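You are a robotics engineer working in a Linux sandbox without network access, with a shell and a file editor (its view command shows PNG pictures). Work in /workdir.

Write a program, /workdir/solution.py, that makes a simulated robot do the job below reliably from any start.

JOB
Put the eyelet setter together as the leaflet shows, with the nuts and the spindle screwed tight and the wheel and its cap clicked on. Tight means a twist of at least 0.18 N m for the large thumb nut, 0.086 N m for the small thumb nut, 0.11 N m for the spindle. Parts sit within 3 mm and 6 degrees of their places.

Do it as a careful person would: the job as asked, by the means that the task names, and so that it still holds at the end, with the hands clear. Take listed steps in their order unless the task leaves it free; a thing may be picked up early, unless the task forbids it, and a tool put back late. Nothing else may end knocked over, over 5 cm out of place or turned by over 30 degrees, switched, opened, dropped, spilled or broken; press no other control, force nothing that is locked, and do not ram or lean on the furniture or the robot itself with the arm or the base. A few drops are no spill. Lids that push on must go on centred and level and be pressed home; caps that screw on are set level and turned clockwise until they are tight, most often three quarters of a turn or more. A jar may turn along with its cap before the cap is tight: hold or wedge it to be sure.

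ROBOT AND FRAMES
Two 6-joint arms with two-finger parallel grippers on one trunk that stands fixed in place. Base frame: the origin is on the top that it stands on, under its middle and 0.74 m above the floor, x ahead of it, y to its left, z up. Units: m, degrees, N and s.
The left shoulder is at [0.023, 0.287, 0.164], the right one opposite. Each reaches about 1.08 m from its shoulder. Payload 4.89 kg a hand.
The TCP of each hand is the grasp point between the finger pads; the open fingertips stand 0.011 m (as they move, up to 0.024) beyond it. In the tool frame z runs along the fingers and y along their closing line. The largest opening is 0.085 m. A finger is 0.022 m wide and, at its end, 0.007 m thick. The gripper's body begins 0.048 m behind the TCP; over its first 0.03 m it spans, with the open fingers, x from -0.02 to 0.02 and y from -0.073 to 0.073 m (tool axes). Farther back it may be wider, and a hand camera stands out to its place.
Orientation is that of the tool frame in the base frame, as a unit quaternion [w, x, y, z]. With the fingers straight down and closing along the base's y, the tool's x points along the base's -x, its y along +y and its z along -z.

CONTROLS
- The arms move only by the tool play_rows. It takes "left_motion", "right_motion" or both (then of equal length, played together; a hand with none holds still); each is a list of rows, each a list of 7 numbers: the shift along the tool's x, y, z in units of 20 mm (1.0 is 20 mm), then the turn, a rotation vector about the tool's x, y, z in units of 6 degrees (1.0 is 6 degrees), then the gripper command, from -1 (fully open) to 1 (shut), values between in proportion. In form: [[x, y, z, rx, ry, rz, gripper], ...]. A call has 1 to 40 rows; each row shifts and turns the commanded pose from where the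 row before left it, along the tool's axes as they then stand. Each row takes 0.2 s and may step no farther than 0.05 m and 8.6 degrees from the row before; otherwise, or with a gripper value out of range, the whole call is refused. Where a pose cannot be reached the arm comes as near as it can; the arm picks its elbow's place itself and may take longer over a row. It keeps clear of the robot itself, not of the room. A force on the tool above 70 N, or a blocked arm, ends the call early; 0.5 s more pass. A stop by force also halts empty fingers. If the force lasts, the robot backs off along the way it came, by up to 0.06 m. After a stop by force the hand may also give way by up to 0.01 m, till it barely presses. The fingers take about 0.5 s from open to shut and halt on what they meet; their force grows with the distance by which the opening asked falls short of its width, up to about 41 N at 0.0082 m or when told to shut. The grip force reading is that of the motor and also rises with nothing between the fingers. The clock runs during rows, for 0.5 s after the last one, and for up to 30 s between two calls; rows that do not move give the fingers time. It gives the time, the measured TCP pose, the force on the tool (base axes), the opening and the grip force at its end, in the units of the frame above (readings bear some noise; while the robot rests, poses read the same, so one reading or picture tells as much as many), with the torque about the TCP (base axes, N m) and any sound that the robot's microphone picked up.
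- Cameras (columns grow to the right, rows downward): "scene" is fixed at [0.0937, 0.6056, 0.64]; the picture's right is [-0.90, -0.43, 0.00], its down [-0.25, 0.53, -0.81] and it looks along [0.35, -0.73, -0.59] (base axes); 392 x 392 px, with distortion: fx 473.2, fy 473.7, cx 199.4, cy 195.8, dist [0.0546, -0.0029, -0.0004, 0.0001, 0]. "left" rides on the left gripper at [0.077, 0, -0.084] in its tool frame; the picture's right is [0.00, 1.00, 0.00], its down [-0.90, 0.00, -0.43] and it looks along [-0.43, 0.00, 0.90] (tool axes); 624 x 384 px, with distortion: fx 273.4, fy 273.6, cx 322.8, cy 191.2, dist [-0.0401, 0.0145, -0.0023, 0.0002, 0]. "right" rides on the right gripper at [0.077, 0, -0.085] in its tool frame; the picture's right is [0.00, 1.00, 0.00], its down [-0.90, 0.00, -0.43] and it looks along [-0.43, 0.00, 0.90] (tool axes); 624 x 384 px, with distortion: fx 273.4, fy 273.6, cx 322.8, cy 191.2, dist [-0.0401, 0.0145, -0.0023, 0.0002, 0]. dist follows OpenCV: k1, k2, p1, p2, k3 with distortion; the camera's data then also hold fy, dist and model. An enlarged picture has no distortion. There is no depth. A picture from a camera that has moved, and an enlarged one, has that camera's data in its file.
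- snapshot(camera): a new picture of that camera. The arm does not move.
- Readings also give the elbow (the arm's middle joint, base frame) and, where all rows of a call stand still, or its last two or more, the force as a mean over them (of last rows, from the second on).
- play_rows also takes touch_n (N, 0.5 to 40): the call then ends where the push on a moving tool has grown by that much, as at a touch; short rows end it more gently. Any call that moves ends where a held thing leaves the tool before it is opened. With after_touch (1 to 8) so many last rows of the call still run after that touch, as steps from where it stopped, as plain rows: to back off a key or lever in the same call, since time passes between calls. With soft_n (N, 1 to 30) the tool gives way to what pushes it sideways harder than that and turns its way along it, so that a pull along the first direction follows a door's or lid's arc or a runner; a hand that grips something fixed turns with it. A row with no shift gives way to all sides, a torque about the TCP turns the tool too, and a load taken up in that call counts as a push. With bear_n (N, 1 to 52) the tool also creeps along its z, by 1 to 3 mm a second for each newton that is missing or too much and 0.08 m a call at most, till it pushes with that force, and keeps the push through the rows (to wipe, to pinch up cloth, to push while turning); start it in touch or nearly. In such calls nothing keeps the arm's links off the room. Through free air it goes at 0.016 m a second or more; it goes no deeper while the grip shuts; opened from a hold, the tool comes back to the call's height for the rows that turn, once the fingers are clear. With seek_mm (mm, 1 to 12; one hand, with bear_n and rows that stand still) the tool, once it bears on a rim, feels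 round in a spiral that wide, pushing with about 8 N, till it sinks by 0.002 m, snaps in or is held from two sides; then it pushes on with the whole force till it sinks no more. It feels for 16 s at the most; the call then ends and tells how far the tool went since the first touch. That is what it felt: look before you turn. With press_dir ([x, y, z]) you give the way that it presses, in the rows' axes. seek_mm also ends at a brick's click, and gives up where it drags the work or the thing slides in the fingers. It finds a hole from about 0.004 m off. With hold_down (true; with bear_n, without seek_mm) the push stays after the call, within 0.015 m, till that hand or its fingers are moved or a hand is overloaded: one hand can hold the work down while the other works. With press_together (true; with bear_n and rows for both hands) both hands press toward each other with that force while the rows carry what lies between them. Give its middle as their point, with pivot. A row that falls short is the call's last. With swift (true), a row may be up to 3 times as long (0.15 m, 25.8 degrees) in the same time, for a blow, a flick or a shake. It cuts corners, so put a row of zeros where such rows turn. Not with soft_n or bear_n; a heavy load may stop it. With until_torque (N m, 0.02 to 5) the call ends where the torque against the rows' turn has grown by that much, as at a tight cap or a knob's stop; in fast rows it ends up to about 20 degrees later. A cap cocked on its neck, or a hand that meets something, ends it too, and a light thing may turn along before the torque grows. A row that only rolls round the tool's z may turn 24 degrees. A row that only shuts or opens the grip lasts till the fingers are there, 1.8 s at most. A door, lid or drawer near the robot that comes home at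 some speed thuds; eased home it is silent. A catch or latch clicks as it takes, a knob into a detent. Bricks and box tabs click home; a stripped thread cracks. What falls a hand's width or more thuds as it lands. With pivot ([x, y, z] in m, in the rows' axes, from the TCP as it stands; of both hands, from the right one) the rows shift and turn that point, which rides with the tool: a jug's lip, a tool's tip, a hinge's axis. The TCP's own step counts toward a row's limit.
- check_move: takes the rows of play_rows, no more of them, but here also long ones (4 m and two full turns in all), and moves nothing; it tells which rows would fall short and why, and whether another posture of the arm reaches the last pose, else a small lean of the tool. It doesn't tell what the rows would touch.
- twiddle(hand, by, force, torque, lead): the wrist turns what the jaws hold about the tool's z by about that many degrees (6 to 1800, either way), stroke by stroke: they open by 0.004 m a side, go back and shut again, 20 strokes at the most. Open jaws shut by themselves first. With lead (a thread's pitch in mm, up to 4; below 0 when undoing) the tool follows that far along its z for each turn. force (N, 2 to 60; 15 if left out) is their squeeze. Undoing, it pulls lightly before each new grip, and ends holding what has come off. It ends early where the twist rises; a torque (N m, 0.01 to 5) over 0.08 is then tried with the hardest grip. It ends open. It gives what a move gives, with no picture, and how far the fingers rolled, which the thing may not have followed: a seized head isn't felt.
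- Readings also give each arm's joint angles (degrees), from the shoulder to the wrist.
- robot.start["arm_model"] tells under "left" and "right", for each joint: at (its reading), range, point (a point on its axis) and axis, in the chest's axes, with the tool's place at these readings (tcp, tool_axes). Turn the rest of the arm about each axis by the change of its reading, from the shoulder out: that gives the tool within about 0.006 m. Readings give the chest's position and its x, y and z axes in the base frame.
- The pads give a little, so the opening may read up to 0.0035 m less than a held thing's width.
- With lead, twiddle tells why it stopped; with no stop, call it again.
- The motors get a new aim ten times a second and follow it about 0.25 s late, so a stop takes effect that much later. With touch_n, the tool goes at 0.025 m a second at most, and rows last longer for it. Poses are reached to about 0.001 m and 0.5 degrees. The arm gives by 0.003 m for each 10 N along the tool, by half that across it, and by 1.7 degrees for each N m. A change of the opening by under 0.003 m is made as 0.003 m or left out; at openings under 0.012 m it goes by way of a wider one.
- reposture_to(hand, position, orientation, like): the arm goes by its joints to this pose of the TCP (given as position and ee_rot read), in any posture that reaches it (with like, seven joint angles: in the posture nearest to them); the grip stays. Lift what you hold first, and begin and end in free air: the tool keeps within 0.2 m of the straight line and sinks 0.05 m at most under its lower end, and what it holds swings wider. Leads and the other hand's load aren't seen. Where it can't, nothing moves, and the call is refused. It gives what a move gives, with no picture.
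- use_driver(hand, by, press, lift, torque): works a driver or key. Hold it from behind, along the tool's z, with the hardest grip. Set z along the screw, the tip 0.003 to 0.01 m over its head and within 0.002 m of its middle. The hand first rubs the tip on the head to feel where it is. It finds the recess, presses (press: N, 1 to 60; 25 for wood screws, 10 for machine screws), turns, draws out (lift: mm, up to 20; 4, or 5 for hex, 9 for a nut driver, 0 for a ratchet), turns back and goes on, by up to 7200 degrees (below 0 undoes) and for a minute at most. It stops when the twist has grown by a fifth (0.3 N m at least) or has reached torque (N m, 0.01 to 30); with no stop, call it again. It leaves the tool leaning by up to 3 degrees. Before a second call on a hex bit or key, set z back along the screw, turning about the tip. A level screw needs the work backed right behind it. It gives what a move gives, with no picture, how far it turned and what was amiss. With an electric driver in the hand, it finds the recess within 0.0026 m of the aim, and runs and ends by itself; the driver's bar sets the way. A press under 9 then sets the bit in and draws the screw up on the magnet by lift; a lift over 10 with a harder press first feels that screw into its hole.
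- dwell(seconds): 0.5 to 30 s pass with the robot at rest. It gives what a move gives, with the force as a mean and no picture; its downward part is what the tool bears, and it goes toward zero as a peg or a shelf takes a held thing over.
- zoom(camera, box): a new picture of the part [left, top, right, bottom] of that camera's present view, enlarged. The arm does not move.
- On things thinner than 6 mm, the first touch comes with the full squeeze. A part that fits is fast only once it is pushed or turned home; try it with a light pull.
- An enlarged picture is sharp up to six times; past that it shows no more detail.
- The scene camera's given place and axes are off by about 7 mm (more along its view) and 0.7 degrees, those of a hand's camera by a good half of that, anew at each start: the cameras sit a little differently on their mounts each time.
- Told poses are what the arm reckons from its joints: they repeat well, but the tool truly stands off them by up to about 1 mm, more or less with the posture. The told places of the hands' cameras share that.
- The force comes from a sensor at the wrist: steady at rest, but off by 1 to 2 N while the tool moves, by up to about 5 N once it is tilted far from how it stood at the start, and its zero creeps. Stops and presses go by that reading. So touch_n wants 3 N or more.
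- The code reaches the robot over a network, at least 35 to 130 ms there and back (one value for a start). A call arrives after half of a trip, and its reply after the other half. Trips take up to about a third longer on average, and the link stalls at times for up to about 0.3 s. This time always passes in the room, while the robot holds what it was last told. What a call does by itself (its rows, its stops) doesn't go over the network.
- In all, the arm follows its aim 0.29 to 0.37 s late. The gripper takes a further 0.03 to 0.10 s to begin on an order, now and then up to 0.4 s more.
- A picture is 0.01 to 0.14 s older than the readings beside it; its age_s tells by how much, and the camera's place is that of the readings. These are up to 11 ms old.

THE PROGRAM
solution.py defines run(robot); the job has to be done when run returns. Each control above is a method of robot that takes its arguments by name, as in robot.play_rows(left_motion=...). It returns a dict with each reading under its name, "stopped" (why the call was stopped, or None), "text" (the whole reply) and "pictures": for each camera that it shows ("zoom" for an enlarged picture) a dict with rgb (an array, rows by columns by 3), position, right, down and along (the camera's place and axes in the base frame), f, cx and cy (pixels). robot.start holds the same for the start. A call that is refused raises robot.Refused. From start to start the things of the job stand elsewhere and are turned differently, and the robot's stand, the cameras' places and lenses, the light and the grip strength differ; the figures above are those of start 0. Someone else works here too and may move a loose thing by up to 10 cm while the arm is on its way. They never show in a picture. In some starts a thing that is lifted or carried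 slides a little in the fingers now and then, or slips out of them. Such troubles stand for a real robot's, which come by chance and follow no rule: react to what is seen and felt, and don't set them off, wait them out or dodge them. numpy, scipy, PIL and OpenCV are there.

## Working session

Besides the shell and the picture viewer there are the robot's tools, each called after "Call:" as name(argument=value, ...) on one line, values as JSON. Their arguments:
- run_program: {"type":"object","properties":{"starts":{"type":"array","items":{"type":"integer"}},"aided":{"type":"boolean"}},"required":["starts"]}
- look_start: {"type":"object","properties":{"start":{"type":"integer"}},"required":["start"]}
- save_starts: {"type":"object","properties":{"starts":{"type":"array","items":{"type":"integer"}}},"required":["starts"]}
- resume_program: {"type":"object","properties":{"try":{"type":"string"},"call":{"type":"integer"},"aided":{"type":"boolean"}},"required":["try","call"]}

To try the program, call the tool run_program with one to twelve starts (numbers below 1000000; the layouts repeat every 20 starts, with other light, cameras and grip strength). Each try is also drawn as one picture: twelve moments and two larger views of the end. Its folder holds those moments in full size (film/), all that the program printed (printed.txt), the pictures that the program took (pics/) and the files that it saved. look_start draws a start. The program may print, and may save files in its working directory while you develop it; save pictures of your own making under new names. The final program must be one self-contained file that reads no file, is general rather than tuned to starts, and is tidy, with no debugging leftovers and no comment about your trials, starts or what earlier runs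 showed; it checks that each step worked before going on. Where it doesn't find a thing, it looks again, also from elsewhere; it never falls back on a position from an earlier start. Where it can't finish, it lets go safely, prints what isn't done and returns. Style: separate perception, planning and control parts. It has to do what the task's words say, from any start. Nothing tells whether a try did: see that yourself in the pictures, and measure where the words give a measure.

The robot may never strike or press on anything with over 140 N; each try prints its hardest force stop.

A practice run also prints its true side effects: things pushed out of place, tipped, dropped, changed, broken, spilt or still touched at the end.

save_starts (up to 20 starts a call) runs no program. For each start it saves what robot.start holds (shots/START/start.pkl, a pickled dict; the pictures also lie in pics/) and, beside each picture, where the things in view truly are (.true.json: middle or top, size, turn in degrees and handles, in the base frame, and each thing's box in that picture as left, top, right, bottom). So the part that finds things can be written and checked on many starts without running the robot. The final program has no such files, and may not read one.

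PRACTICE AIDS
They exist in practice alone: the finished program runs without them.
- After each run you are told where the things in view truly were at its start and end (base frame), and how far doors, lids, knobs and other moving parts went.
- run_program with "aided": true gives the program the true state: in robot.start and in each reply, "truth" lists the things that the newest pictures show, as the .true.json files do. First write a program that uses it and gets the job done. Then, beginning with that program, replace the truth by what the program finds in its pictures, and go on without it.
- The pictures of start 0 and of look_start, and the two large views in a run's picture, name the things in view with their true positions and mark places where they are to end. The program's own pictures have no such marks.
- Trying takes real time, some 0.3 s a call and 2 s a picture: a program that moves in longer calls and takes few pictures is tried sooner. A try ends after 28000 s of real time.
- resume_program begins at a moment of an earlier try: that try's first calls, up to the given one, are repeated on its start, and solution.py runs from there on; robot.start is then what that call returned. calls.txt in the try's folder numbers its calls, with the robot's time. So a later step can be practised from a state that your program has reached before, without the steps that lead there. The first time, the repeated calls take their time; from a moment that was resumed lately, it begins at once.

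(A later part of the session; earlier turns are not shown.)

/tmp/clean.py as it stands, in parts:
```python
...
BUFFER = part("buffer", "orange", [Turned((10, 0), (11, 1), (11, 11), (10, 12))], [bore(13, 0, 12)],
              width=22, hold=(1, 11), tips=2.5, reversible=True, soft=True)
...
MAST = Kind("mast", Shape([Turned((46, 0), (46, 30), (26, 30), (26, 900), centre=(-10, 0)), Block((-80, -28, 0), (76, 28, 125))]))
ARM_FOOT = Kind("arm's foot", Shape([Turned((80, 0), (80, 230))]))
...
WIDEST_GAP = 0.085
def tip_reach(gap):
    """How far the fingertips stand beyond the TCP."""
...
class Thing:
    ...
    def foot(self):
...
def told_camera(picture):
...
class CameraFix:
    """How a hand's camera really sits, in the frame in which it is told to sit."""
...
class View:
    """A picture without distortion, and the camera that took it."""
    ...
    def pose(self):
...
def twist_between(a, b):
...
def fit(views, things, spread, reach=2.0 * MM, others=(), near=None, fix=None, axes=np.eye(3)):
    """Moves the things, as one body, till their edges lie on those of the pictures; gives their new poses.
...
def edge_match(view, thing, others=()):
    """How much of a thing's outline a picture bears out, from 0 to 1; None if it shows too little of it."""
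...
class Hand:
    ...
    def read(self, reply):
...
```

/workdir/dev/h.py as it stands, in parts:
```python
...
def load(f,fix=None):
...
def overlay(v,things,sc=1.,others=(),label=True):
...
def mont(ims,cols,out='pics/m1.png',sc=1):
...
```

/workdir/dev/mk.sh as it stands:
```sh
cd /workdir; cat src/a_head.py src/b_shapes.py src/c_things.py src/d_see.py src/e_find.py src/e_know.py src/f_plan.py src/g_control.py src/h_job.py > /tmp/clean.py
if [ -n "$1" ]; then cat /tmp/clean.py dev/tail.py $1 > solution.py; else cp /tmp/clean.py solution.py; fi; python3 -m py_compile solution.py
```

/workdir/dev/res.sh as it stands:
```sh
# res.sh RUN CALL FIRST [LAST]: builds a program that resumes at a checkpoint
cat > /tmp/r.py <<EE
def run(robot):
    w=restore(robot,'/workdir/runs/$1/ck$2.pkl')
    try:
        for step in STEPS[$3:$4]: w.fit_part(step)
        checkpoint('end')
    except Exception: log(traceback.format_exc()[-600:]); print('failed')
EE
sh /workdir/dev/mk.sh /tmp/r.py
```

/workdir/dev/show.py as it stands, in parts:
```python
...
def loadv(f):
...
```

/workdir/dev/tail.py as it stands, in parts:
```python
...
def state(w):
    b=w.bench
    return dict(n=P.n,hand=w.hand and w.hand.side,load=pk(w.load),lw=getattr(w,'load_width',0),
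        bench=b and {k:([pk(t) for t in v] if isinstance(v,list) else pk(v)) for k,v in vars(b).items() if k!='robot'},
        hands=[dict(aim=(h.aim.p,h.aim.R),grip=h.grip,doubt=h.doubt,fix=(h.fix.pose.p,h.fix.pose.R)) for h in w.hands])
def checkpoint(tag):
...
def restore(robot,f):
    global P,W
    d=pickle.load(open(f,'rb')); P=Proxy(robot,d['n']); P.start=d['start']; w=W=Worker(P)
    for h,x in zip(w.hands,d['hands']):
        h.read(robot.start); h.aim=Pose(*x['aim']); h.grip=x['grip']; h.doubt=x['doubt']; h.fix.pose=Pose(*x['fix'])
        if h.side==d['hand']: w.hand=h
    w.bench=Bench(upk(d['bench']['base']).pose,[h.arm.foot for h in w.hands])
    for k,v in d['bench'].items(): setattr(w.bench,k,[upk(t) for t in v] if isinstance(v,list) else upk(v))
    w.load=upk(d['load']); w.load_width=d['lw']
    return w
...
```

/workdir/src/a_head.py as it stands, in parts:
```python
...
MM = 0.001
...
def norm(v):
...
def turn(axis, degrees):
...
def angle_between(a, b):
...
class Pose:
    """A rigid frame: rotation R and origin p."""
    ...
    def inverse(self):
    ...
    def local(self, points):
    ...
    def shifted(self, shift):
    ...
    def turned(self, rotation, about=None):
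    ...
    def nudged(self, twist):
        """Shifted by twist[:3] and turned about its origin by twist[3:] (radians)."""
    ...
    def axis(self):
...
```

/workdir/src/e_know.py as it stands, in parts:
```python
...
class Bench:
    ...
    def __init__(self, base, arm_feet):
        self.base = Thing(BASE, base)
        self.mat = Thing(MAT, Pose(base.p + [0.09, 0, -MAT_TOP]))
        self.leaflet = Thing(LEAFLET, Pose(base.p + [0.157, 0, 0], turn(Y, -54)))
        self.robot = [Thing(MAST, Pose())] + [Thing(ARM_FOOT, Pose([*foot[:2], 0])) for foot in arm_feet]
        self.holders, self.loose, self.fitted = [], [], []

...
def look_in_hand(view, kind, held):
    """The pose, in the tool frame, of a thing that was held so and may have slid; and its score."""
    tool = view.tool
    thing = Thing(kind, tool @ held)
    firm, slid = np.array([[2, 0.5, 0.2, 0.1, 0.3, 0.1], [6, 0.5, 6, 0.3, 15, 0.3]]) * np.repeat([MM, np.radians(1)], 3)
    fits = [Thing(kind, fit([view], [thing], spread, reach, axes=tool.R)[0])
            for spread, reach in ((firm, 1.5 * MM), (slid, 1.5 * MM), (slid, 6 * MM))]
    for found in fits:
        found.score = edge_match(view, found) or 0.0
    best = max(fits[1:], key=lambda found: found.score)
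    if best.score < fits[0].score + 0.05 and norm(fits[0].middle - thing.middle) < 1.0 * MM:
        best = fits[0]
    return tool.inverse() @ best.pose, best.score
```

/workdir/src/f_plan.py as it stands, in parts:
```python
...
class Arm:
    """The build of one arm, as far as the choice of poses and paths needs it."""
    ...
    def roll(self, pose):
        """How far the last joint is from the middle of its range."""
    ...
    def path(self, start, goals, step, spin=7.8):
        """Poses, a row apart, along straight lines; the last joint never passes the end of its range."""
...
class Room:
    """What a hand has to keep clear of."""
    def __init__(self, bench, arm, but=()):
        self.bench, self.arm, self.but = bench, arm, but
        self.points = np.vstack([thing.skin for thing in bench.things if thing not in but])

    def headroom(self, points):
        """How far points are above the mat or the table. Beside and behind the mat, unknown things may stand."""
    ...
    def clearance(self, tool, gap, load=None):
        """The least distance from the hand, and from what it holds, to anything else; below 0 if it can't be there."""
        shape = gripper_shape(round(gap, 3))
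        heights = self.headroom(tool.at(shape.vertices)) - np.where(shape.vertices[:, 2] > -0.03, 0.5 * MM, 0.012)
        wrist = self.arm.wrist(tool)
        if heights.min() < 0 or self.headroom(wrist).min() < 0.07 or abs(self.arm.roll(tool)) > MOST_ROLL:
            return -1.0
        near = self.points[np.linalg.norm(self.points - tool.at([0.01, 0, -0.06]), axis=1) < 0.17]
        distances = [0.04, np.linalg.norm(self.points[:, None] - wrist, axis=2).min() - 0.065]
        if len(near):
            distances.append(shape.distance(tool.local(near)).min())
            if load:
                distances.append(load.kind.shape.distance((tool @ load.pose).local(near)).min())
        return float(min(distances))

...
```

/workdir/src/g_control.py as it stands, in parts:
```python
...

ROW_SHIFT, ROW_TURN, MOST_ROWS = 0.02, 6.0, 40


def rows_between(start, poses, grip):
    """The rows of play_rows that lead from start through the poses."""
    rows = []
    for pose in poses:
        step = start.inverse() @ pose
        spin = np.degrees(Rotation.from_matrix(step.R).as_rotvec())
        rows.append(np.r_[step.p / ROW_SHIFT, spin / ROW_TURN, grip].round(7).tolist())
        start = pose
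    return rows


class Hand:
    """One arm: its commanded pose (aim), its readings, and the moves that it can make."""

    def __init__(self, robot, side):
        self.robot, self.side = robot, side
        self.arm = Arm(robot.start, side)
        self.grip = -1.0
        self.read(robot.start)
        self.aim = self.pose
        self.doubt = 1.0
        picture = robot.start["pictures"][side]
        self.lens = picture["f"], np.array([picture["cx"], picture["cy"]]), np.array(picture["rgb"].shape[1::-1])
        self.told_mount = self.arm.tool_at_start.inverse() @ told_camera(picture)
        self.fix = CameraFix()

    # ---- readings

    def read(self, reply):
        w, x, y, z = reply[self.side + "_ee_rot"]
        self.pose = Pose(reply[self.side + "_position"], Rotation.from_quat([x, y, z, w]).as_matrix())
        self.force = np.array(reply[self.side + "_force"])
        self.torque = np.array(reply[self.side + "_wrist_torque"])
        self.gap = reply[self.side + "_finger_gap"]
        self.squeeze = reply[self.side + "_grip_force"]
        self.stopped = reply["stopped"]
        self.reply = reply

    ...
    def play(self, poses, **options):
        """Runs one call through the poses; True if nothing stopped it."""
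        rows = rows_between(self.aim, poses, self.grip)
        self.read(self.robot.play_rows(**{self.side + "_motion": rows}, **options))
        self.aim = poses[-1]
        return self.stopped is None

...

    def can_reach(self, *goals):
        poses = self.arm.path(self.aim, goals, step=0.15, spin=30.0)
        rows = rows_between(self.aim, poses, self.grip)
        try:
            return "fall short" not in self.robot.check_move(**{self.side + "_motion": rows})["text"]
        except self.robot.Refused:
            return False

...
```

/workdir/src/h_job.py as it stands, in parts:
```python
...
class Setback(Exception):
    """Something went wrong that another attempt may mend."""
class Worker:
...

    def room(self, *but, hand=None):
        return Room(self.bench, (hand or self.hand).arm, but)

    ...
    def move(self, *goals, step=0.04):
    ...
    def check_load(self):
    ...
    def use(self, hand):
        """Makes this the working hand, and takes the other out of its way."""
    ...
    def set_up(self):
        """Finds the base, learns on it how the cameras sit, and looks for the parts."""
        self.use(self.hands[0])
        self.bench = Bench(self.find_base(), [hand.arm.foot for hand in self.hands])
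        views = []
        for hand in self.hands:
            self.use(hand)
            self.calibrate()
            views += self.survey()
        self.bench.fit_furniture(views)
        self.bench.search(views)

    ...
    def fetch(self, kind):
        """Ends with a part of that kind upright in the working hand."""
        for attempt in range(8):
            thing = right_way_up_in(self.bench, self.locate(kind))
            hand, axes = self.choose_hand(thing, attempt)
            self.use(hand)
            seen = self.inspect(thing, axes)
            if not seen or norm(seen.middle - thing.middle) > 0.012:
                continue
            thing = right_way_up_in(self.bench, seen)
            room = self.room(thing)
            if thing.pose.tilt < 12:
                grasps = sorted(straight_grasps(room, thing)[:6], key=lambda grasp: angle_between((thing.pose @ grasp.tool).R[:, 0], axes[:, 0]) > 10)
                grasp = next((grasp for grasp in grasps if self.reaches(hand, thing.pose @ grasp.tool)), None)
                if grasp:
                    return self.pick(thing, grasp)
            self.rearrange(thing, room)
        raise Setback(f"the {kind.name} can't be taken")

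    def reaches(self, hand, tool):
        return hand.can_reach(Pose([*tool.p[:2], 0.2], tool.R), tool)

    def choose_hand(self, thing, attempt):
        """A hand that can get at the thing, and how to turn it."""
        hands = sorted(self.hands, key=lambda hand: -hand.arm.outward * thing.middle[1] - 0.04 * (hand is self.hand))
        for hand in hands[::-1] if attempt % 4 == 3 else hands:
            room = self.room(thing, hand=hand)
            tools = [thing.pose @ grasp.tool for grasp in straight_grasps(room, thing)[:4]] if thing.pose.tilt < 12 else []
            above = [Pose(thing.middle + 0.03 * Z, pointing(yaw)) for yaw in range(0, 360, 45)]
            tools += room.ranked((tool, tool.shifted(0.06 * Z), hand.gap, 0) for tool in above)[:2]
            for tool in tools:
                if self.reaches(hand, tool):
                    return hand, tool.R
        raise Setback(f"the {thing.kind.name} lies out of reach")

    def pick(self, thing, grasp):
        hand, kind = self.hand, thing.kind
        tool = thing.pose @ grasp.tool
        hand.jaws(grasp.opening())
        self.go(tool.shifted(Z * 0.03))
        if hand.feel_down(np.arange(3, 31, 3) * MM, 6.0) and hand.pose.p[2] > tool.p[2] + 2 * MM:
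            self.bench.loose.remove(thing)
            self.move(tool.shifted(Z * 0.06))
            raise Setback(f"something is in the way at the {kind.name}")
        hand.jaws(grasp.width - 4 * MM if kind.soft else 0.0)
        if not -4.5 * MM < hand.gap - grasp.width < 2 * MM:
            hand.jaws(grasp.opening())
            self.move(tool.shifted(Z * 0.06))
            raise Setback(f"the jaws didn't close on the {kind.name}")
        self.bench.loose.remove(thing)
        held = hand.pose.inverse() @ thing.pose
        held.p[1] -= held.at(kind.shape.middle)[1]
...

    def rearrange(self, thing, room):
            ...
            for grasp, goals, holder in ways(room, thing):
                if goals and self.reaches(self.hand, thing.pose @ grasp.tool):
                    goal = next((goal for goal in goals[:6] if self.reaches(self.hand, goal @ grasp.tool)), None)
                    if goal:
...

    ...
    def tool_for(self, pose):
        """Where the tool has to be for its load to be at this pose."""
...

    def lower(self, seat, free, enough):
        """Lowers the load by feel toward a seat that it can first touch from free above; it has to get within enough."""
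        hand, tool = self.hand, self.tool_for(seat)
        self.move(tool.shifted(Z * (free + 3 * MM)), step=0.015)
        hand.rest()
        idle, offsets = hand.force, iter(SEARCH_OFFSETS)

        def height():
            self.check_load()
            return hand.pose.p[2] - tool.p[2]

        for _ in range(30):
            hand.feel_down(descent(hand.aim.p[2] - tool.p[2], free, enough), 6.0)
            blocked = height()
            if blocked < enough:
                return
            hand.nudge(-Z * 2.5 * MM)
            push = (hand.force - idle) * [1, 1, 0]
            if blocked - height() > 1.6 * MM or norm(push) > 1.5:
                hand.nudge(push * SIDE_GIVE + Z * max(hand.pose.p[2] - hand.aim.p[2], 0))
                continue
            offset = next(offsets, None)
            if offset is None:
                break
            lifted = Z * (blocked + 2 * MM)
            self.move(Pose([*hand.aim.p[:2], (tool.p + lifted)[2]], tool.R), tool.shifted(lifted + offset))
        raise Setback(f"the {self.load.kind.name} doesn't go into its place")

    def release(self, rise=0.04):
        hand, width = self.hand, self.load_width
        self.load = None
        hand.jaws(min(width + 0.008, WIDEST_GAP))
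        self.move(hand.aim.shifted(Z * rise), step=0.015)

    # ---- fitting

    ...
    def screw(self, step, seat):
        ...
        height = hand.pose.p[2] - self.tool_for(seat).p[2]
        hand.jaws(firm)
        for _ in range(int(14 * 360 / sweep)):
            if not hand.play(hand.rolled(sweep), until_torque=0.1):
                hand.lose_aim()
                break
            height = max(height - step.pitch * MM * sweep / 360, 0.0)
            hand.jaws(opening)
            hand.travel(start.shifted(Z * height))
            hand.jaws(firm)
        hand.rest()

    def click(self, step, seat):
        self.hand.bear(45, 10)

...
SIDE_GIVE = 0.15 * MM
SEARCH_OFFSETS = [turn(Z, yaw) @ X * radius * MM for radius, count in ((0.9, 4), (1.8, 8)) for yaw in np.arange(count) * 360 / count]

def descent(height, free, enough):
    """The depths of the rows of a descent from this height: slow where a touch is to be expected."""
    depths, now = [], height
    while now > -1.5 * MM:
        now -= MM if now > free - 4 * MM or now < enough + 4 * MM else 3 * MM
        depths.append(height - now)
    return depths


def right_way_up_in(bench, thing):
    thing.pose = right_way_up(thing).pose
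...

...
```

```bash
cd /workdir; cut -c1-190 runs/021_start0/log.txt | head -120
```

```text
[235 362] CHECKPOINT 5 ram plate
[238 366]  close ram plate 0.89 [360.  162.7   9.1] t0.0 y93 moved [ 0.92  1.8  -0.04]
[242 372]   feel False l [-20.5 301.7  25.8] aim[ 0.6 -0.2  0.6] roll-66 F[0.1 0.5 0.1] T[-0.08  0.02 -0.01] gap43.3/0.0
[244 375]  picked l [-20.7 302.   46.3] aim[ 0.8 -0.5  0.1] roll-66 F[ 0.   0.5 -2.2] T[-0.06  0.   -0.02] gap32.1/41.5 lean 0.16
[246 378]  setter 0.67 moved [-0.06  0.09] 0.04
[248 380]  inhand 0.77 shift [-0.28  0.51  0.21] turn [-0.    0.21 -0.01]
[251 390]   feel True l [-12.3   0.4  88. ] aim[-0.3  0.4  0. ] roll-41 F[0.  0.2 0.3] T[ 0.01 -0.05 -0.01] gap32.1/40.5
[255 394]  setter 0.64 moved [-0.11 -0.08] 0.12
[255 394]  verify (array([-0.2, -0.1, -0.8]), array([-0.3, -0. , -0. ]), 0.85)
[255 394] CHECKPOINT 6 buffer
[259 405]  close buffer 0.77 [ 308.5 -247.3    9. ] t0.0 y0 moved [-0.58 -0.83 -0.  ]
[263 411]   feel False r [ -71.2 -108.8   26.2] aim[-0.4  1.   0.1] roll7 F[-0.2  0.1  0.2] T[ 0.   -0.03 -0.02] gap33.6/0.0
[264 413]    ! play_rows stopped in row 1 (right hand): the held thing left the tool; the commanded pose is now the measured one {}
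[265 414]  picked r [ -71.6 -108.7   46.2] aim[0.  0.8 0.1] roll7 F[-0.1  0.2 -0.6] T[-0.03  0.01 -0.01] gap19.2/4.5 lean 0.26
[267 418]  setter 0.61 moved [-0.1  -1.04] -0.07
[269 420]  inhand 0.67 shift [-2.74  0.29  2.98] turn [-0.01 -1.46 -0.  ]
[272 425]   feel True r [-12.9  47.  138. ] aim[-0.8 -0.4  0. ] roll1 F[ 2.8  2.2 -1.3] T[-0.01 -0.07 -0.01] gap21.6/12.9
[273 427]   nudge r [-12.9  47.  137.5] aim[-0.8 -0.4 -2. ] roll1 F[2.3 2.  3.4] T[ 0.   -0.1  -0.01] gap21.6/12.9
[274 429]   nudge r [-12.9  47.  137.7] aim[-0.5 -0.2 -0.2] roll1 F[ 3.3  2.6 -1.5] T[ 0.02 -0.09 -0.01] gap21.6/13.3
[275 430]   feel True r [-12.6  47.1 135.7] aim[-0.8 -0.3  0. ] roll1 F[ 0.6  0.8 -0.4] T[-0.06  0.04 -0.03] gap21.6/13.1
[276 432]   nudge r [-12.6  47.1 134.8] aim[-0.8 -0.3 -1.6] roll1 F[2.6 1.8 1.8] T[-0.03 -0.05 -0.04] gap21.6/13.4
[277 433]   nudge r [-12.5  47.1 134.7] aim[-0.5 -0.   0.1] roll1 F[ 0.3  0.5 -0.3] T[-0.05  0.02 -0.04] gap21.6/13.4
[278 435]   feel True r [-12.3  47.4 120.4] aim[-0.7 -0.3  0. ] roll1 F[ 0.6  1.  -0.8] T[-0.04  0.01 -0.03] gap21.6/13.8
[279 437]   nudge r [-12.3  47.4 119.9] aim[-0.7 -0.3 -2. ] roll1 F[2.5 2.  2.2] T[-0.05 -0.02 -0.02] gap21.6/12.7
[280 438]   nudge r [-12.3  47.5 119.9] aim[-0.3 -0.1  0. ] roll1 F[0.3 0.6 0.2] T[-0.04  0.03 -0.02] gap21.6/13.3
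[281 440]   feel True r [-11.9  48.1 114.7] aim[-0.7 -0.7  0. ] roll1 F[-0.2  0.8  1.1] T[ 0.02 -0.06 -0.01] gap21.6/13.1
[282 442]   nudge r [-11.8  48.2 114.6] aim[-0.8 -0.8 -2.4] roll1 F[0.8 4.8 4.7] T[ 0.11  0.02 -0.01] gap21.6/13.4
[283 443]   nudge r [-11.8  48.2 114.5] aim[-0.6 -0.1  0.1] roll1 F[0.2 0.3 0.7] T[ 0.01  0.   -0.01] gap21.6/12.8
[284 444]   feel True r [-11.8  48.2 114.4] aim[-0.6 -0.1  0. ] roll1 F[0.2 0.2 0.9] T[ 0.01  0.02 -0.01] gap21.6/13.1
[285 446]   nudge r [-11.8  48.3 114.3] aim[-0.6 -0.2 -2.4] roll1 F[-1.2 -0.4  5.4] T[-0.04  0.01 -0.03] gap21.6/13.4
[288 450]   feel True r [-11.9  47.9 115. ] aim[-0.8 -1.1  0. ] roll1 F[-0.3  1.  -0.9] T[-0.05 -0.05 -0.02] gap21.6/13.0
[289 452]   nudge r [-11.8  47.9 115.2] aim[-0.9 -1.1 -2.7] roll1 F[0.1 5.  3.9] T[ 0.03 -0.07 -0.01] gap21.6/13.2
[290 453]   nudge r [-11.9  48.1 116.2] aim[-0.8 -0.5 -1. ] roll1 F[-0.1  0.3 -0.2] T[-0.04 -0.02 -0.02] gap21.6/13.5
[291 455]   feel True r [-11.9  48.5 114.3] aim[-0.8 -0.9  0. ] roll1 F[0.1 0.8 0.9] T[-0.04  0.04 -0.04] gap21.6/13.1
[292 456]   nudge r [-11.8  48.4 114.2] aim[-0.9 -0.8 -2.4] roll1 F[-2.1  2.8  5. ] T[-0.05  0.1  -0.04] gap21.6/13.1
[293 458]   nudge r [-11.8  48.5 114.2] aim[-1.2 -0.5  0. ] roll0 F[-0.4  0.9  0.1] T[-0.08 -0.01 -0.03] gap21.6/12.9
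[294 459]   feel True r [-11.8  48.5 114.1] aim[-1.2 -0.5  0. ] roll0 F[0.2 0.1 0.3] T[ 0.    0.05 -0.04] gap21.6/13.1
[295 461]   nudge r [-11.8  48.5 114. ] aim[-1.2 -0.5 -2.4] roll0 F[-1.2 -0.1  4.9] T[-0.09  0.06 -0.04] gap21.6/13.1
[298 465]   feel True r [-11.9  48.3 113.8] aim[-1.6 -0.6  0. ] roll1 F[1.3 0.9 0.4] T[-0.03  0.04 -0.02] gap21.6/13.3
[299 467]   nudge r [-11.9  48.2 113.7] aim[-1.6 -0.5 -2.4] roll1 F[2.6 1.4 4.5] T[-0.04  0.09 -0.03] gap21.6/13.2
[300 468]   nudge r [-11.9  48.3 113.6] aim[-1.2 -0.4  0.1] roll1 F[0.5 0.7 0.2] T[-0.07  0.04 -0.01] gap21.6/12.7
[301 470]   feel True r [-11.8  48.3 113.6] aim[-1.3 -0.4  0. ] roll0 F[0.4 0.7 0.4] T[-0.07  0.07 -0.02] gap21.6/13.1
[302 471]   nudge r [-11.8  48.3 113.4] aim[-1.3 -0.4 -2.3] roll0 F[-0.4  0.   5.3] T[-0.08  0.15 -0.03] gap21.6/13.1
[305 475]   feel True r [-12.2  48.2 114.5] aim[-0.1 -0.1  0. ] roll0 F[ 2.9  2.2 -1.5] T[-0.01 -0.08 -0.03] gap21.6/12.9
[306 477]   nudge r [-12.3  48.1 114.5] aim[-0.  -0.  -2.5] roll0 F[4.4 2.8 3.5] T[ 0.   -0.08 -0.03] gap21.6/12.8
[307 479]   nudge r [-12.2  48.1 114.5] aim[0.6 0.4 0. ] roll1 F[ 2.7  1.9 -0.3] T[ 0.   -0.07 -0.03] gap21.6/12.7
[308 480]   feel True r [-11.9  48.3 113.4] aim[0.3 0.2 0. ] roll1 F[1.1 0.5 0.4] T[ 0.    0.02 -0.03] gap21.6/13.5
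[309 482]   nudge r [-11.9  48.3 113.3] aim[ 0.3  0.2 -2.4] roll0 F[2.  1.2 4.5] T[-0.04  0.03 -0.05] gap21.6/12.6
[310 483]   nudge r [-11.9  48.3 113.2] aim[0.6 0.4 0.1] roll1 F[0.3 0.2 0.5] T[-0.01 -0.01 -0.02] gap21.6/12.9
[311 484]   feel True r [-11.9  48.4 113.1] aim[0.6 0.3 0. ] roll1 F[0.5 0.4 0.6] T[-0.02  0.04 -0.04] gap21.6/13.4
[312 486]   nudge r [-11.9  48.4 113. ] aim[ 0.6  0.3 -2.4] roll1 F[-0.6 -0.4  5.4] T[-0.05  0.11 -0.05] gap21.6/13.3
[314 488]   feel True r [-13.4  47.8 114.4] aim[-0.2 -1.   0. ] roll1 F[ 2.6  4.5 -1.3] T[ 0.05  0.01 -0.02] gap21.6/13.1
[315 490]   nudge r [-13.3  47.8 114.3] aim[-0.3 -1.  -2.4] roll1 F[2.8 8.4 2.5] T[ 0.1  -0.07 -0.01] gap21.6/12.4
[316 492]   nudge r [-13.3  47.9 114.3] aim[0.2 0.1 0. ] roll1 F[ 2.3  4.6 -1. ] T[ 0.03 -0.05 -0.02] gap21.6/12.9
[317 493]   feel True r [-12.9  48.1 111.6] aim[-0.2 -0.1  0. ] roll1 F[ 3.4  4.5 -2.5] T[ 0.09 -0.01 -0.04] gap21.6/12.9
[318 495]   nudge r [-12.9  48.2 111.3] aim[-0.2 -0.2 -2.2] roll1 F[1.3 3.5 3.6] T[ 0.07 -0.02 -0.03] gap21.6/12.7
[319 496]   nudge r [-12.9  48.2 111.5] aim[-0.   0.3 -0.2] roll1 F[ 2.3  4.2 -2.5] T[ 0.09 -0.09 -0.03] gap21.6/12.6
[320 498]   feel True r [-12.9  48.2 111.2] aim[-0.   0.3  0. ] roll1 F[0.6 0.2 0.5] T[ 0.    0.01 -0.03] gap21.6/12.5
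[321 499]   nudge r [-12.9  48.1 111.2] aim[-0.   0.4 -2.5] roll1 F[1.2 3.8 4.6] T[ 0.08  0.04 -0.03] gap21.6/12.6
[322 501]   nudge r [-12.9  48.2 111.1] aim[0.2 0.9 0.1] roll1 F[-0.1  0.3  0.2] T[ 0.01 -0.06 -0.03] gap21.6/13.3
[323 502]   feel True r [-12.9  48.1 110.6] aim[0.2 1.  0. ] roll1 F[0.3 0.3 0.2] T[ 0.    0.01 -0.04] gap21.6/12.8
[324 504]   nudge r [-12.9  48.1 110.4] aim[ 0.2  1.  -2.3] roll1 F[-0.9 -0.7  5. ] T[-0.02  0.07 -0.04] gap21.6/13.6
[326 506]   feel True r [-13.   47.8 111.5] aim[ 0.7 -0.7  0. ] roll1 F[-0.9  3.1  0.3] T[ 0.09  0.03 -0.02] gap21.6/13.6
[327 508]   nudge r [-13.   47.7 111.4] aim[ 0.7 -0.6 -2.4] roll1 F[-1.8 10.1  4.1] T[ 0.18  0.1  -0.04] gap21.6/13.2
[328 509]   nudge r [-13.   47.9 111.4] aim[0.4 0.7 0. ] roll1 F[-1.3  3.9  0. ] T[ 0.03  0.05 -0.04] gap21.6/12.4
[329 511]   feel False r [-12.8  47.9 104.6] aim[ 0.2  0.7 -1.2] roll1 F[-1.5  3.2  3.2] T[ 0.07 -0.01 -0.02] gap21.6/12.9
[333 516]  setter 0.64 moved [-1.07 -0.25] 0.65
[333 516]  verify (array([ 0.6, -0. ,  2.7]), array([ 0.6, -0. ,  0. ]), 0.57)
[333 516] CHECKPOINT 7 buffer
[337 526]  close buffer 0.75 [231.8 113.1   9. ] t0.0 y-0 moved [0.66 0.53 0.  ]
[341 532]   feel False l [-142.6  256.2   25. ] aim[-0.7 -0.5  1.2] roll-7 F[0.1 0.5 0. ] T[-0.05  0.   -0.01] gap32.3/0.0
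[343 534]  picked l [-143.   256.3   44.5] aim[-0.3 -0.6  1.6] roll-7 F[ 0.   0.5 -1. ] T[-0.06  0.   -0.04] gap19.2/4.9 lean 0.26
[345 539]  setter 0.69 moved [0.3  1.05] -0.0
[347 540]  inhand 0.64 shift [-2.97  0.83  3.52] turn [ 0.03 -1.68  0.  ]
[350 546]   feel True l [-13.4 -46.9 138.9] aim[-0.5  0.3  0. ] roll-7 F[ 0.4 -0.2 -1.1] T[-0.08 -0.01 -0.01] gap21.6/13.3
[351 548]   nudge l [-13.4 -46.9 138.4] aim[-0.5  0.3 -2. ] roll-7 F[ 1.3 -2.9  2.2] T[-0.13 -0.08 -0.02] gap21.6/14.1
[352 549]   nudge l [-13.6 -47.  138.2] aim[-0.  -0.1  0.2] roll-7 F[-0.1  0.1 -0.2] T[-0.06 -0.04 -0.02] gap21.6/13.9
[353 552]   feel True l [-13.1 -47.4 120.8] aim[-0.5  0.3  0. ] roll-7 F[ 1.2 -0.4  0.3] T[-0.09 -0.02 -0.03] gap21.6/13.7
[354 553]   nudge l [-13.2 -47.2 120.8] aim[-0.4  0.1 -2.5] roll-7 F[ 1.1 -1.2  3.5] T[-0.15 -0.05 -0.04] gap21.6/13.8
[355 555]   nudge l [-13.1 -47.3 120.8] aim[-0.3 -0.1  0. ] roll-7 F[0.4 0.5 0.4] T[-0.11 -0.02 -0.03] gap21.6/13.8
[356 556]   feel True l [-12.6 -47.7 120. ] aim[-0.8  0.3  0. ] roll-7 F[ 1.  -0.7  0.2] T[-0.1  -0.04 -0.03] gap21.6/13.9
[357 558]   nudge l [-12.8 -47.4 120.2] aim[-0.6  0.  -2.7] roll-7 F[ 0.4 -1.6  3.9] T[-0.12 -0.06 -0.04] gap21.6/13.6
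[358 559]   nudge l [-12.7 -47.5 120.2] aim[-0.6 -0.2  0. ] roll-7 F[0.1 0.1 0.1] T[-0.09 -0.04 -0.03] gap21.6/14.0
[359 561]   feel True l [-12.2 -48.3 119.5] aim[-1.1  0.6  0. ] roll-7 F[ 0.9 -0.8 -0.2] T[-0.11 -0.02 -0.02] gap21.6/13.7
[360 562]   nudge l [-12.4 -47.9 119.8] aim[-0.9  0.2 -2.8] roll-7 F[ 0.8 -1.5  3.5] T[-0.14 -0.01 -0.02] gap21.6/13.7
[361 564]   nudge l [-12.4 -48.  119.8] aim[-0.7  0.   0. ] roll-7 F[0.3 0.1 0. ] T[-0.08  0.02 -0.01] gap21.6/14.2
[362 565]   feel True l [-12.3 -48.2 118.7] aim[-0.8  0.2  0. ] roll-7 F[ 0.5 -1.  -1.6] T[-0.07 -0.05 -0.02] gap21.6/14.0
[363 567]   nudge l [-12.3 -48.2 118.4] aim[-0.8  0.2 -2.2] roll-7 F[ 0.8 -2.2  1.3] T[-0.11 -0.05 -0.02] gap21.6/13.6
[364 568]   nudge l [-12.4 -48.4 118.4] aim[-0.6  0.   0. ] roll-7 F[ 2.6  0.5 -0.5] T[-0.07 -0.09 -0.02] gap21.6/13.7
[365 570]   feel True l [-11.9 -48.7 111.8] aim[-1.1  0.3  0. ] roll-7 F[ 0.5  0.  -0.5] T[-0.12 -0.05 -0.02] gap21.6/13.4
[366 572]   nudge l [-12.  -48.6 112. ] aim[-1.   0.2 -2.7] roll-7 F[ 3.5 -1.   3.2] T[-0.14 -0.1  -0.02] gap21.6/13.6
[367 573]   nudge l [-11.9 -48.7 113.2] aim[-0.5  0.1 -1.2] roll-7 F[-0.1  0.6  0.1] T[-0.08 -0.02  0.  ] gap21.6/13.2
[368 575]   feel True l [-11.8 -49.2 108.3] aim[-0.6  0.6  0. ] roll-7 F[ 0.2 -0.5 -0.7] T[-0.07 -0.03 -0.02] gap21.6/14.3
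[369 577]   nudge l [-11.8 -49.1 108.2] aim[-0.6  0.5 -2.4] roll-7 F[ 1.2 -2.8  2.9] T[-0.09 -0.03 -0.03] gap21.6/13.4
[370 578]   nudge l [-11.8 -49.1 109. ] aim[-0.4  0.  -0.8] roll-7 F[-0.3  0.6 -0.1] T[-0.09 -0.05 -0.02] gap21.6/14.1
[371 580]   feel False l [-11.7 -49.3 103.9] aim[-0.5  0.2 -0.7] roll-7 F[-0.3  0.1  0. ] T[-0.05 -0.06 -0.01] gap21.6/14.3
[375 584]  setter 0.67 moved [-0.07  0.14] 0.01
[375 584]  verify (array([ 0.2, -0.2,  2.6]), array([ 0.3, -0.4, -0. ]), 0.64)
[375 584] CHECKPOINT 8 top punch
[379 594]  close top punch 0.66 [ 498.5 -428.     8.8] t0.2 y-0 moved [ 0.28  0.13 -0.  ]
[383 600]   feel False r [ 114.9 -291.5   53. ] aim[ 0.6  1.2 -1.1] roll4 F[-0.2 -0.1  0.5] T[ 0.02 -0.04 -0.04] gap30.0/0.0
[385 602]  picked r [ 115.  -290.8   98.4] aim[ 0.6  0.7 -0.6] roll3 F[ 0.1 -0.1 -1.5] T[ 0.01  0.01 -0.05] gap20.0/40.5 lean 0.26
[387 606]  setter 0.65 moved [-0.33 -1.01] -0.1
[389 608]  inhand 0.54 shift [-0.38  0.36 -0.05] turn [-0.04  0.08  0.  ]
[392 616]   feel False r [-12.   -1.  103.2] aim[-0.7  0.  -1.8] roll22 F[-0.4 -0.3  4. ] T[-0.06 -0.03 -0.03] gap20.0/40.5
[396 620]  setter 0.64 moved [ 0.07 -0.18] 0.09
[396 620]  verify (array([ 0.3,  0.1, -1.9]), array([ 0.3, -0.4, -0. ]), 0.62)
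[396 620] CHECKPOINT 9 yoke
[399 624]  close yoke 0.87 [ 369.6 -429.9    9. ] t0.3 y162 moved [-0.53 -0.73 -0.01]
[403 630]   feel False r [ -12.6 -289.4   26.5] aim[-0.   0.4 -0.5] roll9 F[-0.1  0.3  0.7] T[-0.04  0.    0.01] gap45.2/0.0
[405 633]  picked r [ -13.3 -288.9   46.6] aim[ 0.6 -0.1 -0.5] roll9 F[ 0.1 -0.3 -4.7] T[ 0.04  0.01 -0.04] gap34.0/40.5 lean 0.16
[407 637]  setter 0.52 moved [-0.2  -0.29] -0.04
[409 639]  inhand 0.77 shift [ 0.86  0.29 -0.33] turn [-0.01  0.01  0.03]
[412 644]   feel True r [-11.9   0.7 137. ] aim[ 0.2 -0.4  0. ] roll67 F[ 0.   0.5 -4.7] T[ 0.04  0.02 -0.03] gap34.0/40.3
[413 646]   nudge r [-11.5   0.7 135.3] aim[-0.2 -0.4 -0.8] roll67 F[-0.6  3.8 -3.1] T[-0.03 -0.04  0.  ] gap34.0/40.8
[414 648]   nudge r [-11.5   0.8 135.7] aim[-0.3  0.1 -0.4] roll67 F[-0.2  0.6 -4.3] T[-0.06 -0.06 -0.01] gap34.0/40.6
[415 650]   feel False r [-11.4   0.9 123.3] aim[-0.4 -0.  -2. ] roll67 F[ 0.   0.1 -0.7] T[ 0.06  0.02 -0.02] gap34.0/41.2
[419 654]  setter 0.66 moved [0.39 0.19] 0.01
[419 654]  verify (array([-0.1, -0.5,  0.1]), array([ 0.3, -0.3,  0. ]), 0.7)
[419 654] CHECKPOINT 10 large thumb nut
```

```bash
cd /workdir && cut -c1-190 runs/021_start0/log.txt | tail -n +121 | head -30; OMP_NUM_THREADS=1 python3 dev/show.py 021 269 347 389 409
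```

```text
[422 658]  close large thumb nut 0.7 [ 264.6 -275.3    9. ] t0.1 y0 moved [-0.55 -0.77 -0.  ]
[425 661]  close large thumb nut 0.7 [ 264.6 -275.2    9. ] t0.0 y0 moved [ 0.03  0.04 -0.  ]
[428 664]  close large thumb nut 0.71 [ 264.6 -275.2    9. ] t0.0 y0 moved [-0.04  0.02 -0.  ]
[429 664]    cannot reach
[430 664]    cannot reach
[431 664]    cannot reach
[432 664]    cannot reach
[433 664]    cannot reach
[434 664]    cannot reach
[437 668]  close large thumb nut 0.69 [ 264.4 -275.5    9. ] t0.0 y0 moved [-0.11 -0.23  0.  ]
[440 670]  close large thumb nut 0.68 [ 264.3 -275.3    9. ] t0.0 y0 moved [-0.19  0.16  0.  ]
[443 673]  close large thumb nut 0.7 [ 264.3 -275.3    9. ] t0.0 y0 moved [ 0.02  0.02 -0.  ]
[446 676]  close large thumb nut 0.68 [ 264.3 -275.3    9. ] t0.0 y0 moved [0.02 0.01 0.  ]
[447 676]    cannot reach
[448 676]    cannot reach
[449 676]    cannot reach
[450 676]    cannot reach
[451 676]    cannot reach
[452 676]    cannot reach
[455 680]  close large thumb nut 0.69 [ 264.3 -275.3    9. ] t0.0 y0 moved [-0.01 -0.01  0.  ]
[455 680] SETBACK the large thumb nut can't be taken
[455 680] Traceback (most recent call last):
  File "solution.py", line 1782, in run
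    for step in STEPS[5:]: w.fit_part(step)
                           ~~~~~~~~~~^^^^^^
  File "solution.py", line 1730, in g
    r=f(*a,**k)
  File "solution.py", line 1596, in fit_part
    self.fetch(step.kind)
    ~~~~~~~~~~^^^^^^^^^^^
```

View /workdir/pics/m1.png

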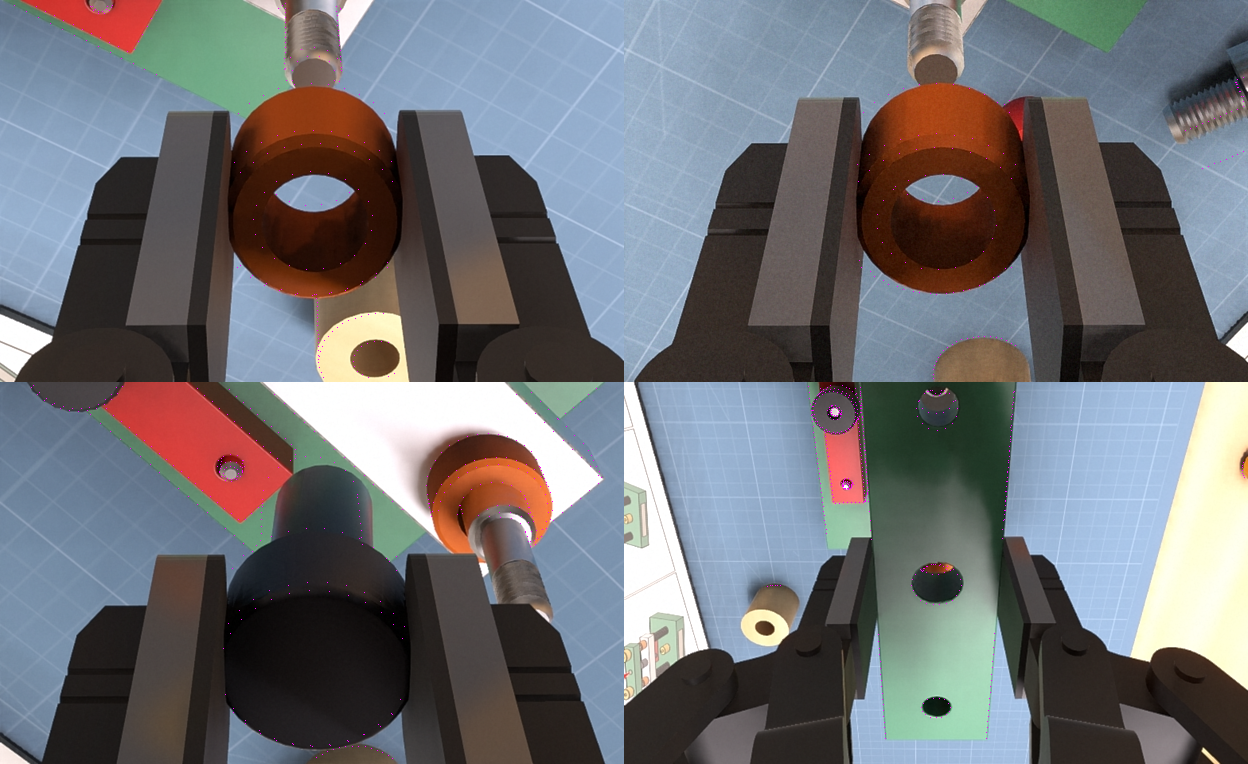

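```bash
cd /workdir && cat > /tmp/t.py <<'E'
exec(open('/workdir/dev/show.py').read())
ims=[]
for n in (269,347):
    v,b,l=loadv(f'runs/021_start0/v{n:04d}.pkl')
    print('prior',np.round(l.pose.p/MM,2),'nominal z',(BUFFER.tips+tip_reach(.022))/MM)
    t=Thing(l.kind,v.tool@l.pose)
    for sp in ([2,.5,.1,.1,.1,.1],[6,.5,6,.1,.1,.1]):
        f=Thing(t.kind,fit([v],[t],np.array(sp)*np.repeat([MM,np.radians(1)],3),3*MM,axes=v.tool.R)[0]); print(np.round(v.tool.local(f.pose.p)/MM,2),edge_match(v,f))
        v2=View(dict(v.picture,rgb=(255*(v.rgb/255.)**.6).astype(np.uint8)),v.fix,v.tool,v.gap)
        if n==269: ims.append(overlay(v2,[f],sc=2.4,label=False)[170:760,480:1040])
mont(ims,2)
E
OMP_NUM_THREADS=1 python3 /tmp/t.py
```

```text
prior [1.000e-02 2.000e-02 2.649e+01] nominal z 26.399999999999995
[-4.800e-01  2.000e-02  2.652e+01] 0.5855877508433963
[-1.58  0.25 28.09] 0.6489122700968224
prior [ 0.12 -0.03 25.11] nominal z 26.399999999999995
[ 0.12  0.14 25.13] 0.5445256727759574
[-1.18  0.69 26.75] 0.623399528659544
```

View /workdir/pics/m1.png

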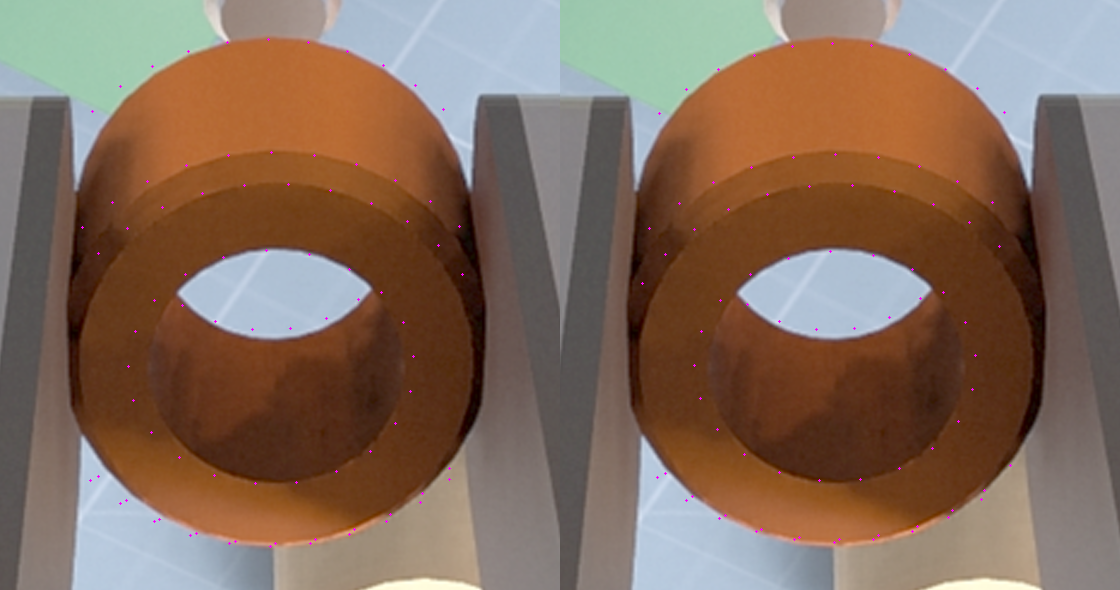

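```bash
cd /workdir && python3 - <<'E'
s=open('src/g_control.py').read()
a=s.index('ROW_SHIFT'); b=s.index('    def can_reach')
s=s[:a]+'''ROW_SHIFT, ROW_TURN, MOST_ROWS = 0.02, 6.0, 40
READING_NOISE = np.diag(np.repeat([0.3 * MM, np.radians(0.12)], 3) ** 2)


def rows_between(start, poses, openings):
    """The rows of play_rows that lead from start through the poses, each with its opening of the jaws."""
    rows = []
    for pose, opening in zip(poses, np.broadcast_to(openings, len(poses))):
        step = start.inverse() @ pose
        spin = np.degrees(Rotation.from_matrix(step.R).as_rotvec())
        rows.append(np.r_[step.p / ROW_SHIFT, spin / ROW_TURN, np.clip(1 - 2 * opening / WIDEST_GAP, -1, 1)].round(7).tolist())
        start = pose
    return rows


def rolled(start, degrees, step=23.5):
    """The poses of a clockwise roll about the tool's axis."""
    count = int(np.ceil(abs(degrees) / step))
    return [start.turned(turn(start.axis, degrees * (i + 1) / count)) for i in range(count)]


class Hand:
    """One arm: its readings and the moves that it can make.

    Rows start from the commanded pose, which can't be read. So it is tracked here as aim, with the covariance doubt.
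    """

    def __init__(self, robot, side):
        self.robot, self.side = robot, side
        self.arm = Arm(robot.start, side)
        self.opening = WIDEST_GAP
        self.read(robot.start)
        self.lose_aim()
        picture = robot.start["pictures"][side]
        self.lens = picture["f"], np.array([picture["cx"], picture["cy"]]), np.array(picture["rgb"].shape[1::-1])
        self.told_mount = self.arm.tool_at_start.inverse() @ told_camera(picture)
        self.fix = CameraFix()

    # ---- readings

    def read(self, reply):
        w, x, y, z = reply[self.side + "_ee_rot"]
        self.pose = Pose(reply[self.side + "_position"], Rotation.from_quat([x, y, z, w]).as_matrix())
        self.force = np.array(reply[self.side + "_force"])
        self.torque = np.array(reply[self.side + "_wrist_torque"])
        self.gap = reply[self.side + "_finger_gap"]
        self.squeeze = reply[self.side + "_grip_force"]
        self.stopped = reply["stopped"]
        self.reply = reply

    def learn_aim(self):
        """Takes a reading in free air as one more noisy measure of the commanded pose."""
        miss = twist_between(self.aim, self.pose)
        if norm(miss[:3]) > 3 * MM or norm(miss[3:]) > np.radians(1.5):
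            return self.lose_aim()
        gain = self.doubt @ np.linalg.inv(self.doubt + READING_NOISE)
        self.aim = self.aim.nudged(gain @ miss)
        self.doubt = self.doubt - gain @ self.doubt + 0.02 * READING_NOISE

    def lose_aim(self):
        """After a call that moved the commanded pose by itself."""
        self.aim, self.doubt = self.pose, READING_NOISE

    def rest(self, seconds=0.5):
        self.read(self.robot.dwell(seconds=seconds))

    # ---- moves

    def play(self, poses, openings=None, **options):
        """Runs one call through the poses; True if nothing stopped it."""
        rows = rows_between(self.aim, poses, self.opening if openings is None else openings)
        self.read(self.robot.play_rows(**{self.side + "_motion": rows}, **options))
        lever = np.eye(6)
        lever[:3, 3:] = np.cross(np.eye(3), poses[-1].p - self.aim.p).T
        self.aim, self.doubt = poses[-1], lever @ self.doubt @ lever.T
        if openings is not None:
            self.opening = openings[-1]
        if self.stopped and "touch_n" not in options:
            self.lose_aim()
        return self.stopped is None

    def travel(self, *goals, step=0.04):
        """Goes through the goals in free air; True if the hand arrived."""
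        poses = self.arm.path(self.aim, goals, step)
        for first in range(0, len(poses), MOST_ROWS):
            if not self.play(poses[first:first + MOST_ROWS]):
                return False
        if norm(self.pose.p - self.aim.p) > 2.5 * MM or angle_between(self.pose.R[:, 0], self.aim.R[:, 0]) > 1.5:
            self.rest(1.0)
        self.learn_aim()
        return norm(self.pose.p - goals[-1].p) < 4 * MM and angle_between(self.pose.R[:, 0], goals[-1].R[:, 0]) < 3

    def feel_down(self, goal, heights, newtons):
        """Goes through heights above the goal, a row each, until something is felt; True if it was."""
        for first in range(0, len(heights), MOST_ROWS):
            if not self.play([goal.shifted(Z * height) for height in heights[first:first + MOST_ROWS]], touch_n=newtons):
                self.aim = goal.shifted(Z * (self.pose.p[2] - goal.p[2]))
                self.doubt[2, 2] += READING_NOISE[2, 2]
                return True
        return False

    def nudge(self, shift):
        """A small move, after which the readings are a steady mean."""
        self.play([self.aim.shifted(shift)] * 4)

    def bear(self, newtons, rows=3, **options):
        """Pushes along the tool with a steady force."""
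        self.play([self.aim] * rows, bear_n=newtons, **options)
        self.lose_aim()

    def jaws(self, opening):
        self.play([self.aim], [opening])

    def regrip(self, pose, wide, tight):
        """Lets go, rolls back to the pose, and takes hold again."""
        poses = self.arm.path(self.aim, [Pose(pose.p, self.aim.R)], 0.01)
        poses += rolled(poses[-1], self.arm.roll(self.aim) - self.arm.roll(pose))
        self.play([self.aim, *poses, pose, pose], [wide] * (len(poses) + 2) + [tight])

    def twist(self, degrees, torque, step=23.5):
        """Rolls clockwise until the torque has grown by so much; True if it has."""
        return not self.play(rolled(self.aim, degrees, step), until_torque=torque)

'''+s[b:]
s=s.replace("rows = rows_between(self.aim, poses, self.grip)","rows = rows_between(self.aim, poses, self.opening)")
open('src/g_control.py','w').write(s)

s=open('src/f_plan.py').read()
s=s.replace('''        self.points = np.vstack([thing.skin for thing in bench.things if thing not in but])
''','''        self.points = np.vstack([thing.skin for thing in bench.things if thing not in but])
        self.tall = np.vstack([thing.skin for thing in (*bench.setter, bench.leaflet, bench.mast)])
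''').replace("np.linalg.norm(self.points[:, None] - wrist, axis=2).min() - 0.065","np.linalg.norm(self.tall[:, None] - wrist, axis=2).min() - 0.06")
open('src/f_plan.py','w').write(s)

s=open('src/e_know.py').read()
s=s.replace('''        self.robot = [Thing(MAST, Pose())] + [Thing(ARM_FOOT, Pose([*foot[:2], 0])) for foot in arm_feet]
''','''        self.mast = Thing(MAST, Pose())
        self.robot = [self.mast] + [Thing(ARM_FOOT, Pose([*foot[:2], 0])) for foot in arm_feet]
''').replace("if best.score < fits[0].score + 0.05 and norm","if fits[0].score > 0.75 * best.score and norm")
open('src/e_know.py','w').write(s)

s=open('src/h_job.py').read()
s=s.replace('''            hand, axes = self.choose_hand(thing, attempt)
            self.use(hand)
''','''            axes = self.choose_hand(thing, attempt)
''').replace("self.reaches(hand, thing.pose @ grasp.tool)","self.reaches(thing.pose @ grasp.tool)").replace("self.reaches(self.hand, ","self.reaches(")
s=s.replace('''    def reaches(self, hand, tool):
        return hand.can_reach(''','''    def reaches(self, tool):
        return self.hand.can_reach(''')
s=s.replace('''        """A hand that can get at the thing, and how to turn it."""''','''        """Goes on with a hand that can get at the thing; gives the axes with which it should look at it."""''')
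s=s.replace('''            room = self.room(thing, hand=hand)
''','''            self.use(hand)
            room = self.room(thing)
''').replace('''                if self.reaches(hand, tool):
                    return hand, tool.R''','''                if self.reaches(tool):
                    return tool.R''').replace('''    def room(self, *but, hand=None):
        return Room(self.bench, (hand or self.hand).arm, but)''','''    def room(self, *but):
        return Room(self.bench, self.hand.arm, but)''')
s=s.replace("hand.feel_down(np.arange(3, 31, 3) * MM, 6.0)","hand.feel_down(tool, np.arange(27, -1, -3) * MM, 6.0)")
s=s.replace("hand.jaws(grasp.width - 4 * MM if kind.soft else 0.0)","hand.jaws(grasp.width - 2.5 * MM if kind.soft else 0.0)")
a=s.index("    def lower("); b=s.index("    def release(")
s=s[:a]+'''    def lower(self, seat, free, enough):
        """Lowers the load by feel toward a seat that it can first touch from free above; it has to get within enough."""
        hand, tool = self.hand, self.tool_for(seat)
        self.move(tool.shifted(Z * (free + 3 * MM)), step=0.015)
        hand.rest()
        idle, offsets, newtons, goal = hand.force, iter(SEARCH_OFFSETS), 6.0, tool

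        def height():
            self.check_load()
            return hand.pose.p[2] - tool.p[2]

        for _ in range(24):
            hand.feel_down(goal, descent(hand.aim.p[2] - tool.p[2], free, enough), newtons)
            blocked = height()
            if blocked < enough:
                return
            hand.nudge(-Z * newtons * 0.4 * MM)
            push = (hand.force - idle) * [1, 1, 0]
            if blocked - height() > 1.6 * MM or norm(push) > 1.5:
                goal = goal.shifted(push * SIDE_GIVE)
            elif blocked < free - 4 * MM:
                newtons += 4.0
            else:
                offset = next(offsets, None)
                if offset is None:
                    break
                self.move(goal.shifted(Z * (blocked + 2 * MM)))
                goal = tool.shifted(offset)
                blocked += 2 * MM
            if newtons > 18:
                break
            hand.nudge(goal.p + Z * min(blocked, height() + 2 * MM) - hand.aim.p)
        raise Setback(f"the {self.load.kind.name} doesn't go into its place")

'''+s[b:]
a=s.index("        hand.jaws(firm)\n        for _ in range(int(14"); b=s.index("    def click(")
s=s[:a]+'''        hand.jaws(firm)
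        for _ in range(int(14 * 360 / sweep)):
            if hand.twist(sweep, 0.1):
                break
            height = max(height - step.pitch * MM * sweep / 360, 0.0)
            hand.regrip(start.shifted(Z * height), opening, firm)
        hand.rest()

'''+s[b:]
a=s.index("def descent("); b=s.index("def right_way_up_in")
s=s[:a]+'''def descent(height, free, enough):
    """The heights of the rows of a descent from this one: close together where a touch is to be expected."""
    heights = []
    while height > -1.5 * MM or not heights:
        height -= MM if height > free - 4 * MM or height < enough + 4 * MM else 3 * MM
        heights.append(height)
    return heights


'''+s[b:]
open('src/h_job.py','w').write(s)
s=open('dev/tail.py').read()
s=s.replace("grip=h.grip,doubt","opening=h.opening,doubt").replace("h.grip=x['grip']; h.doubt=x['doubt']","h.opening=x.get('opening',.085*(1-x.get('grip',-1))/2); h.doubt=x['doubt'] if np.ndim(x['doubt']) else READING_NOISE*4").replace("if k!='robot'}","if k not in('robot','mast')}")
open('dev/tail.py','w').write(s)
E
sh dev/res.sh 021_start0 419 10 13
```

```text
(no output)
```

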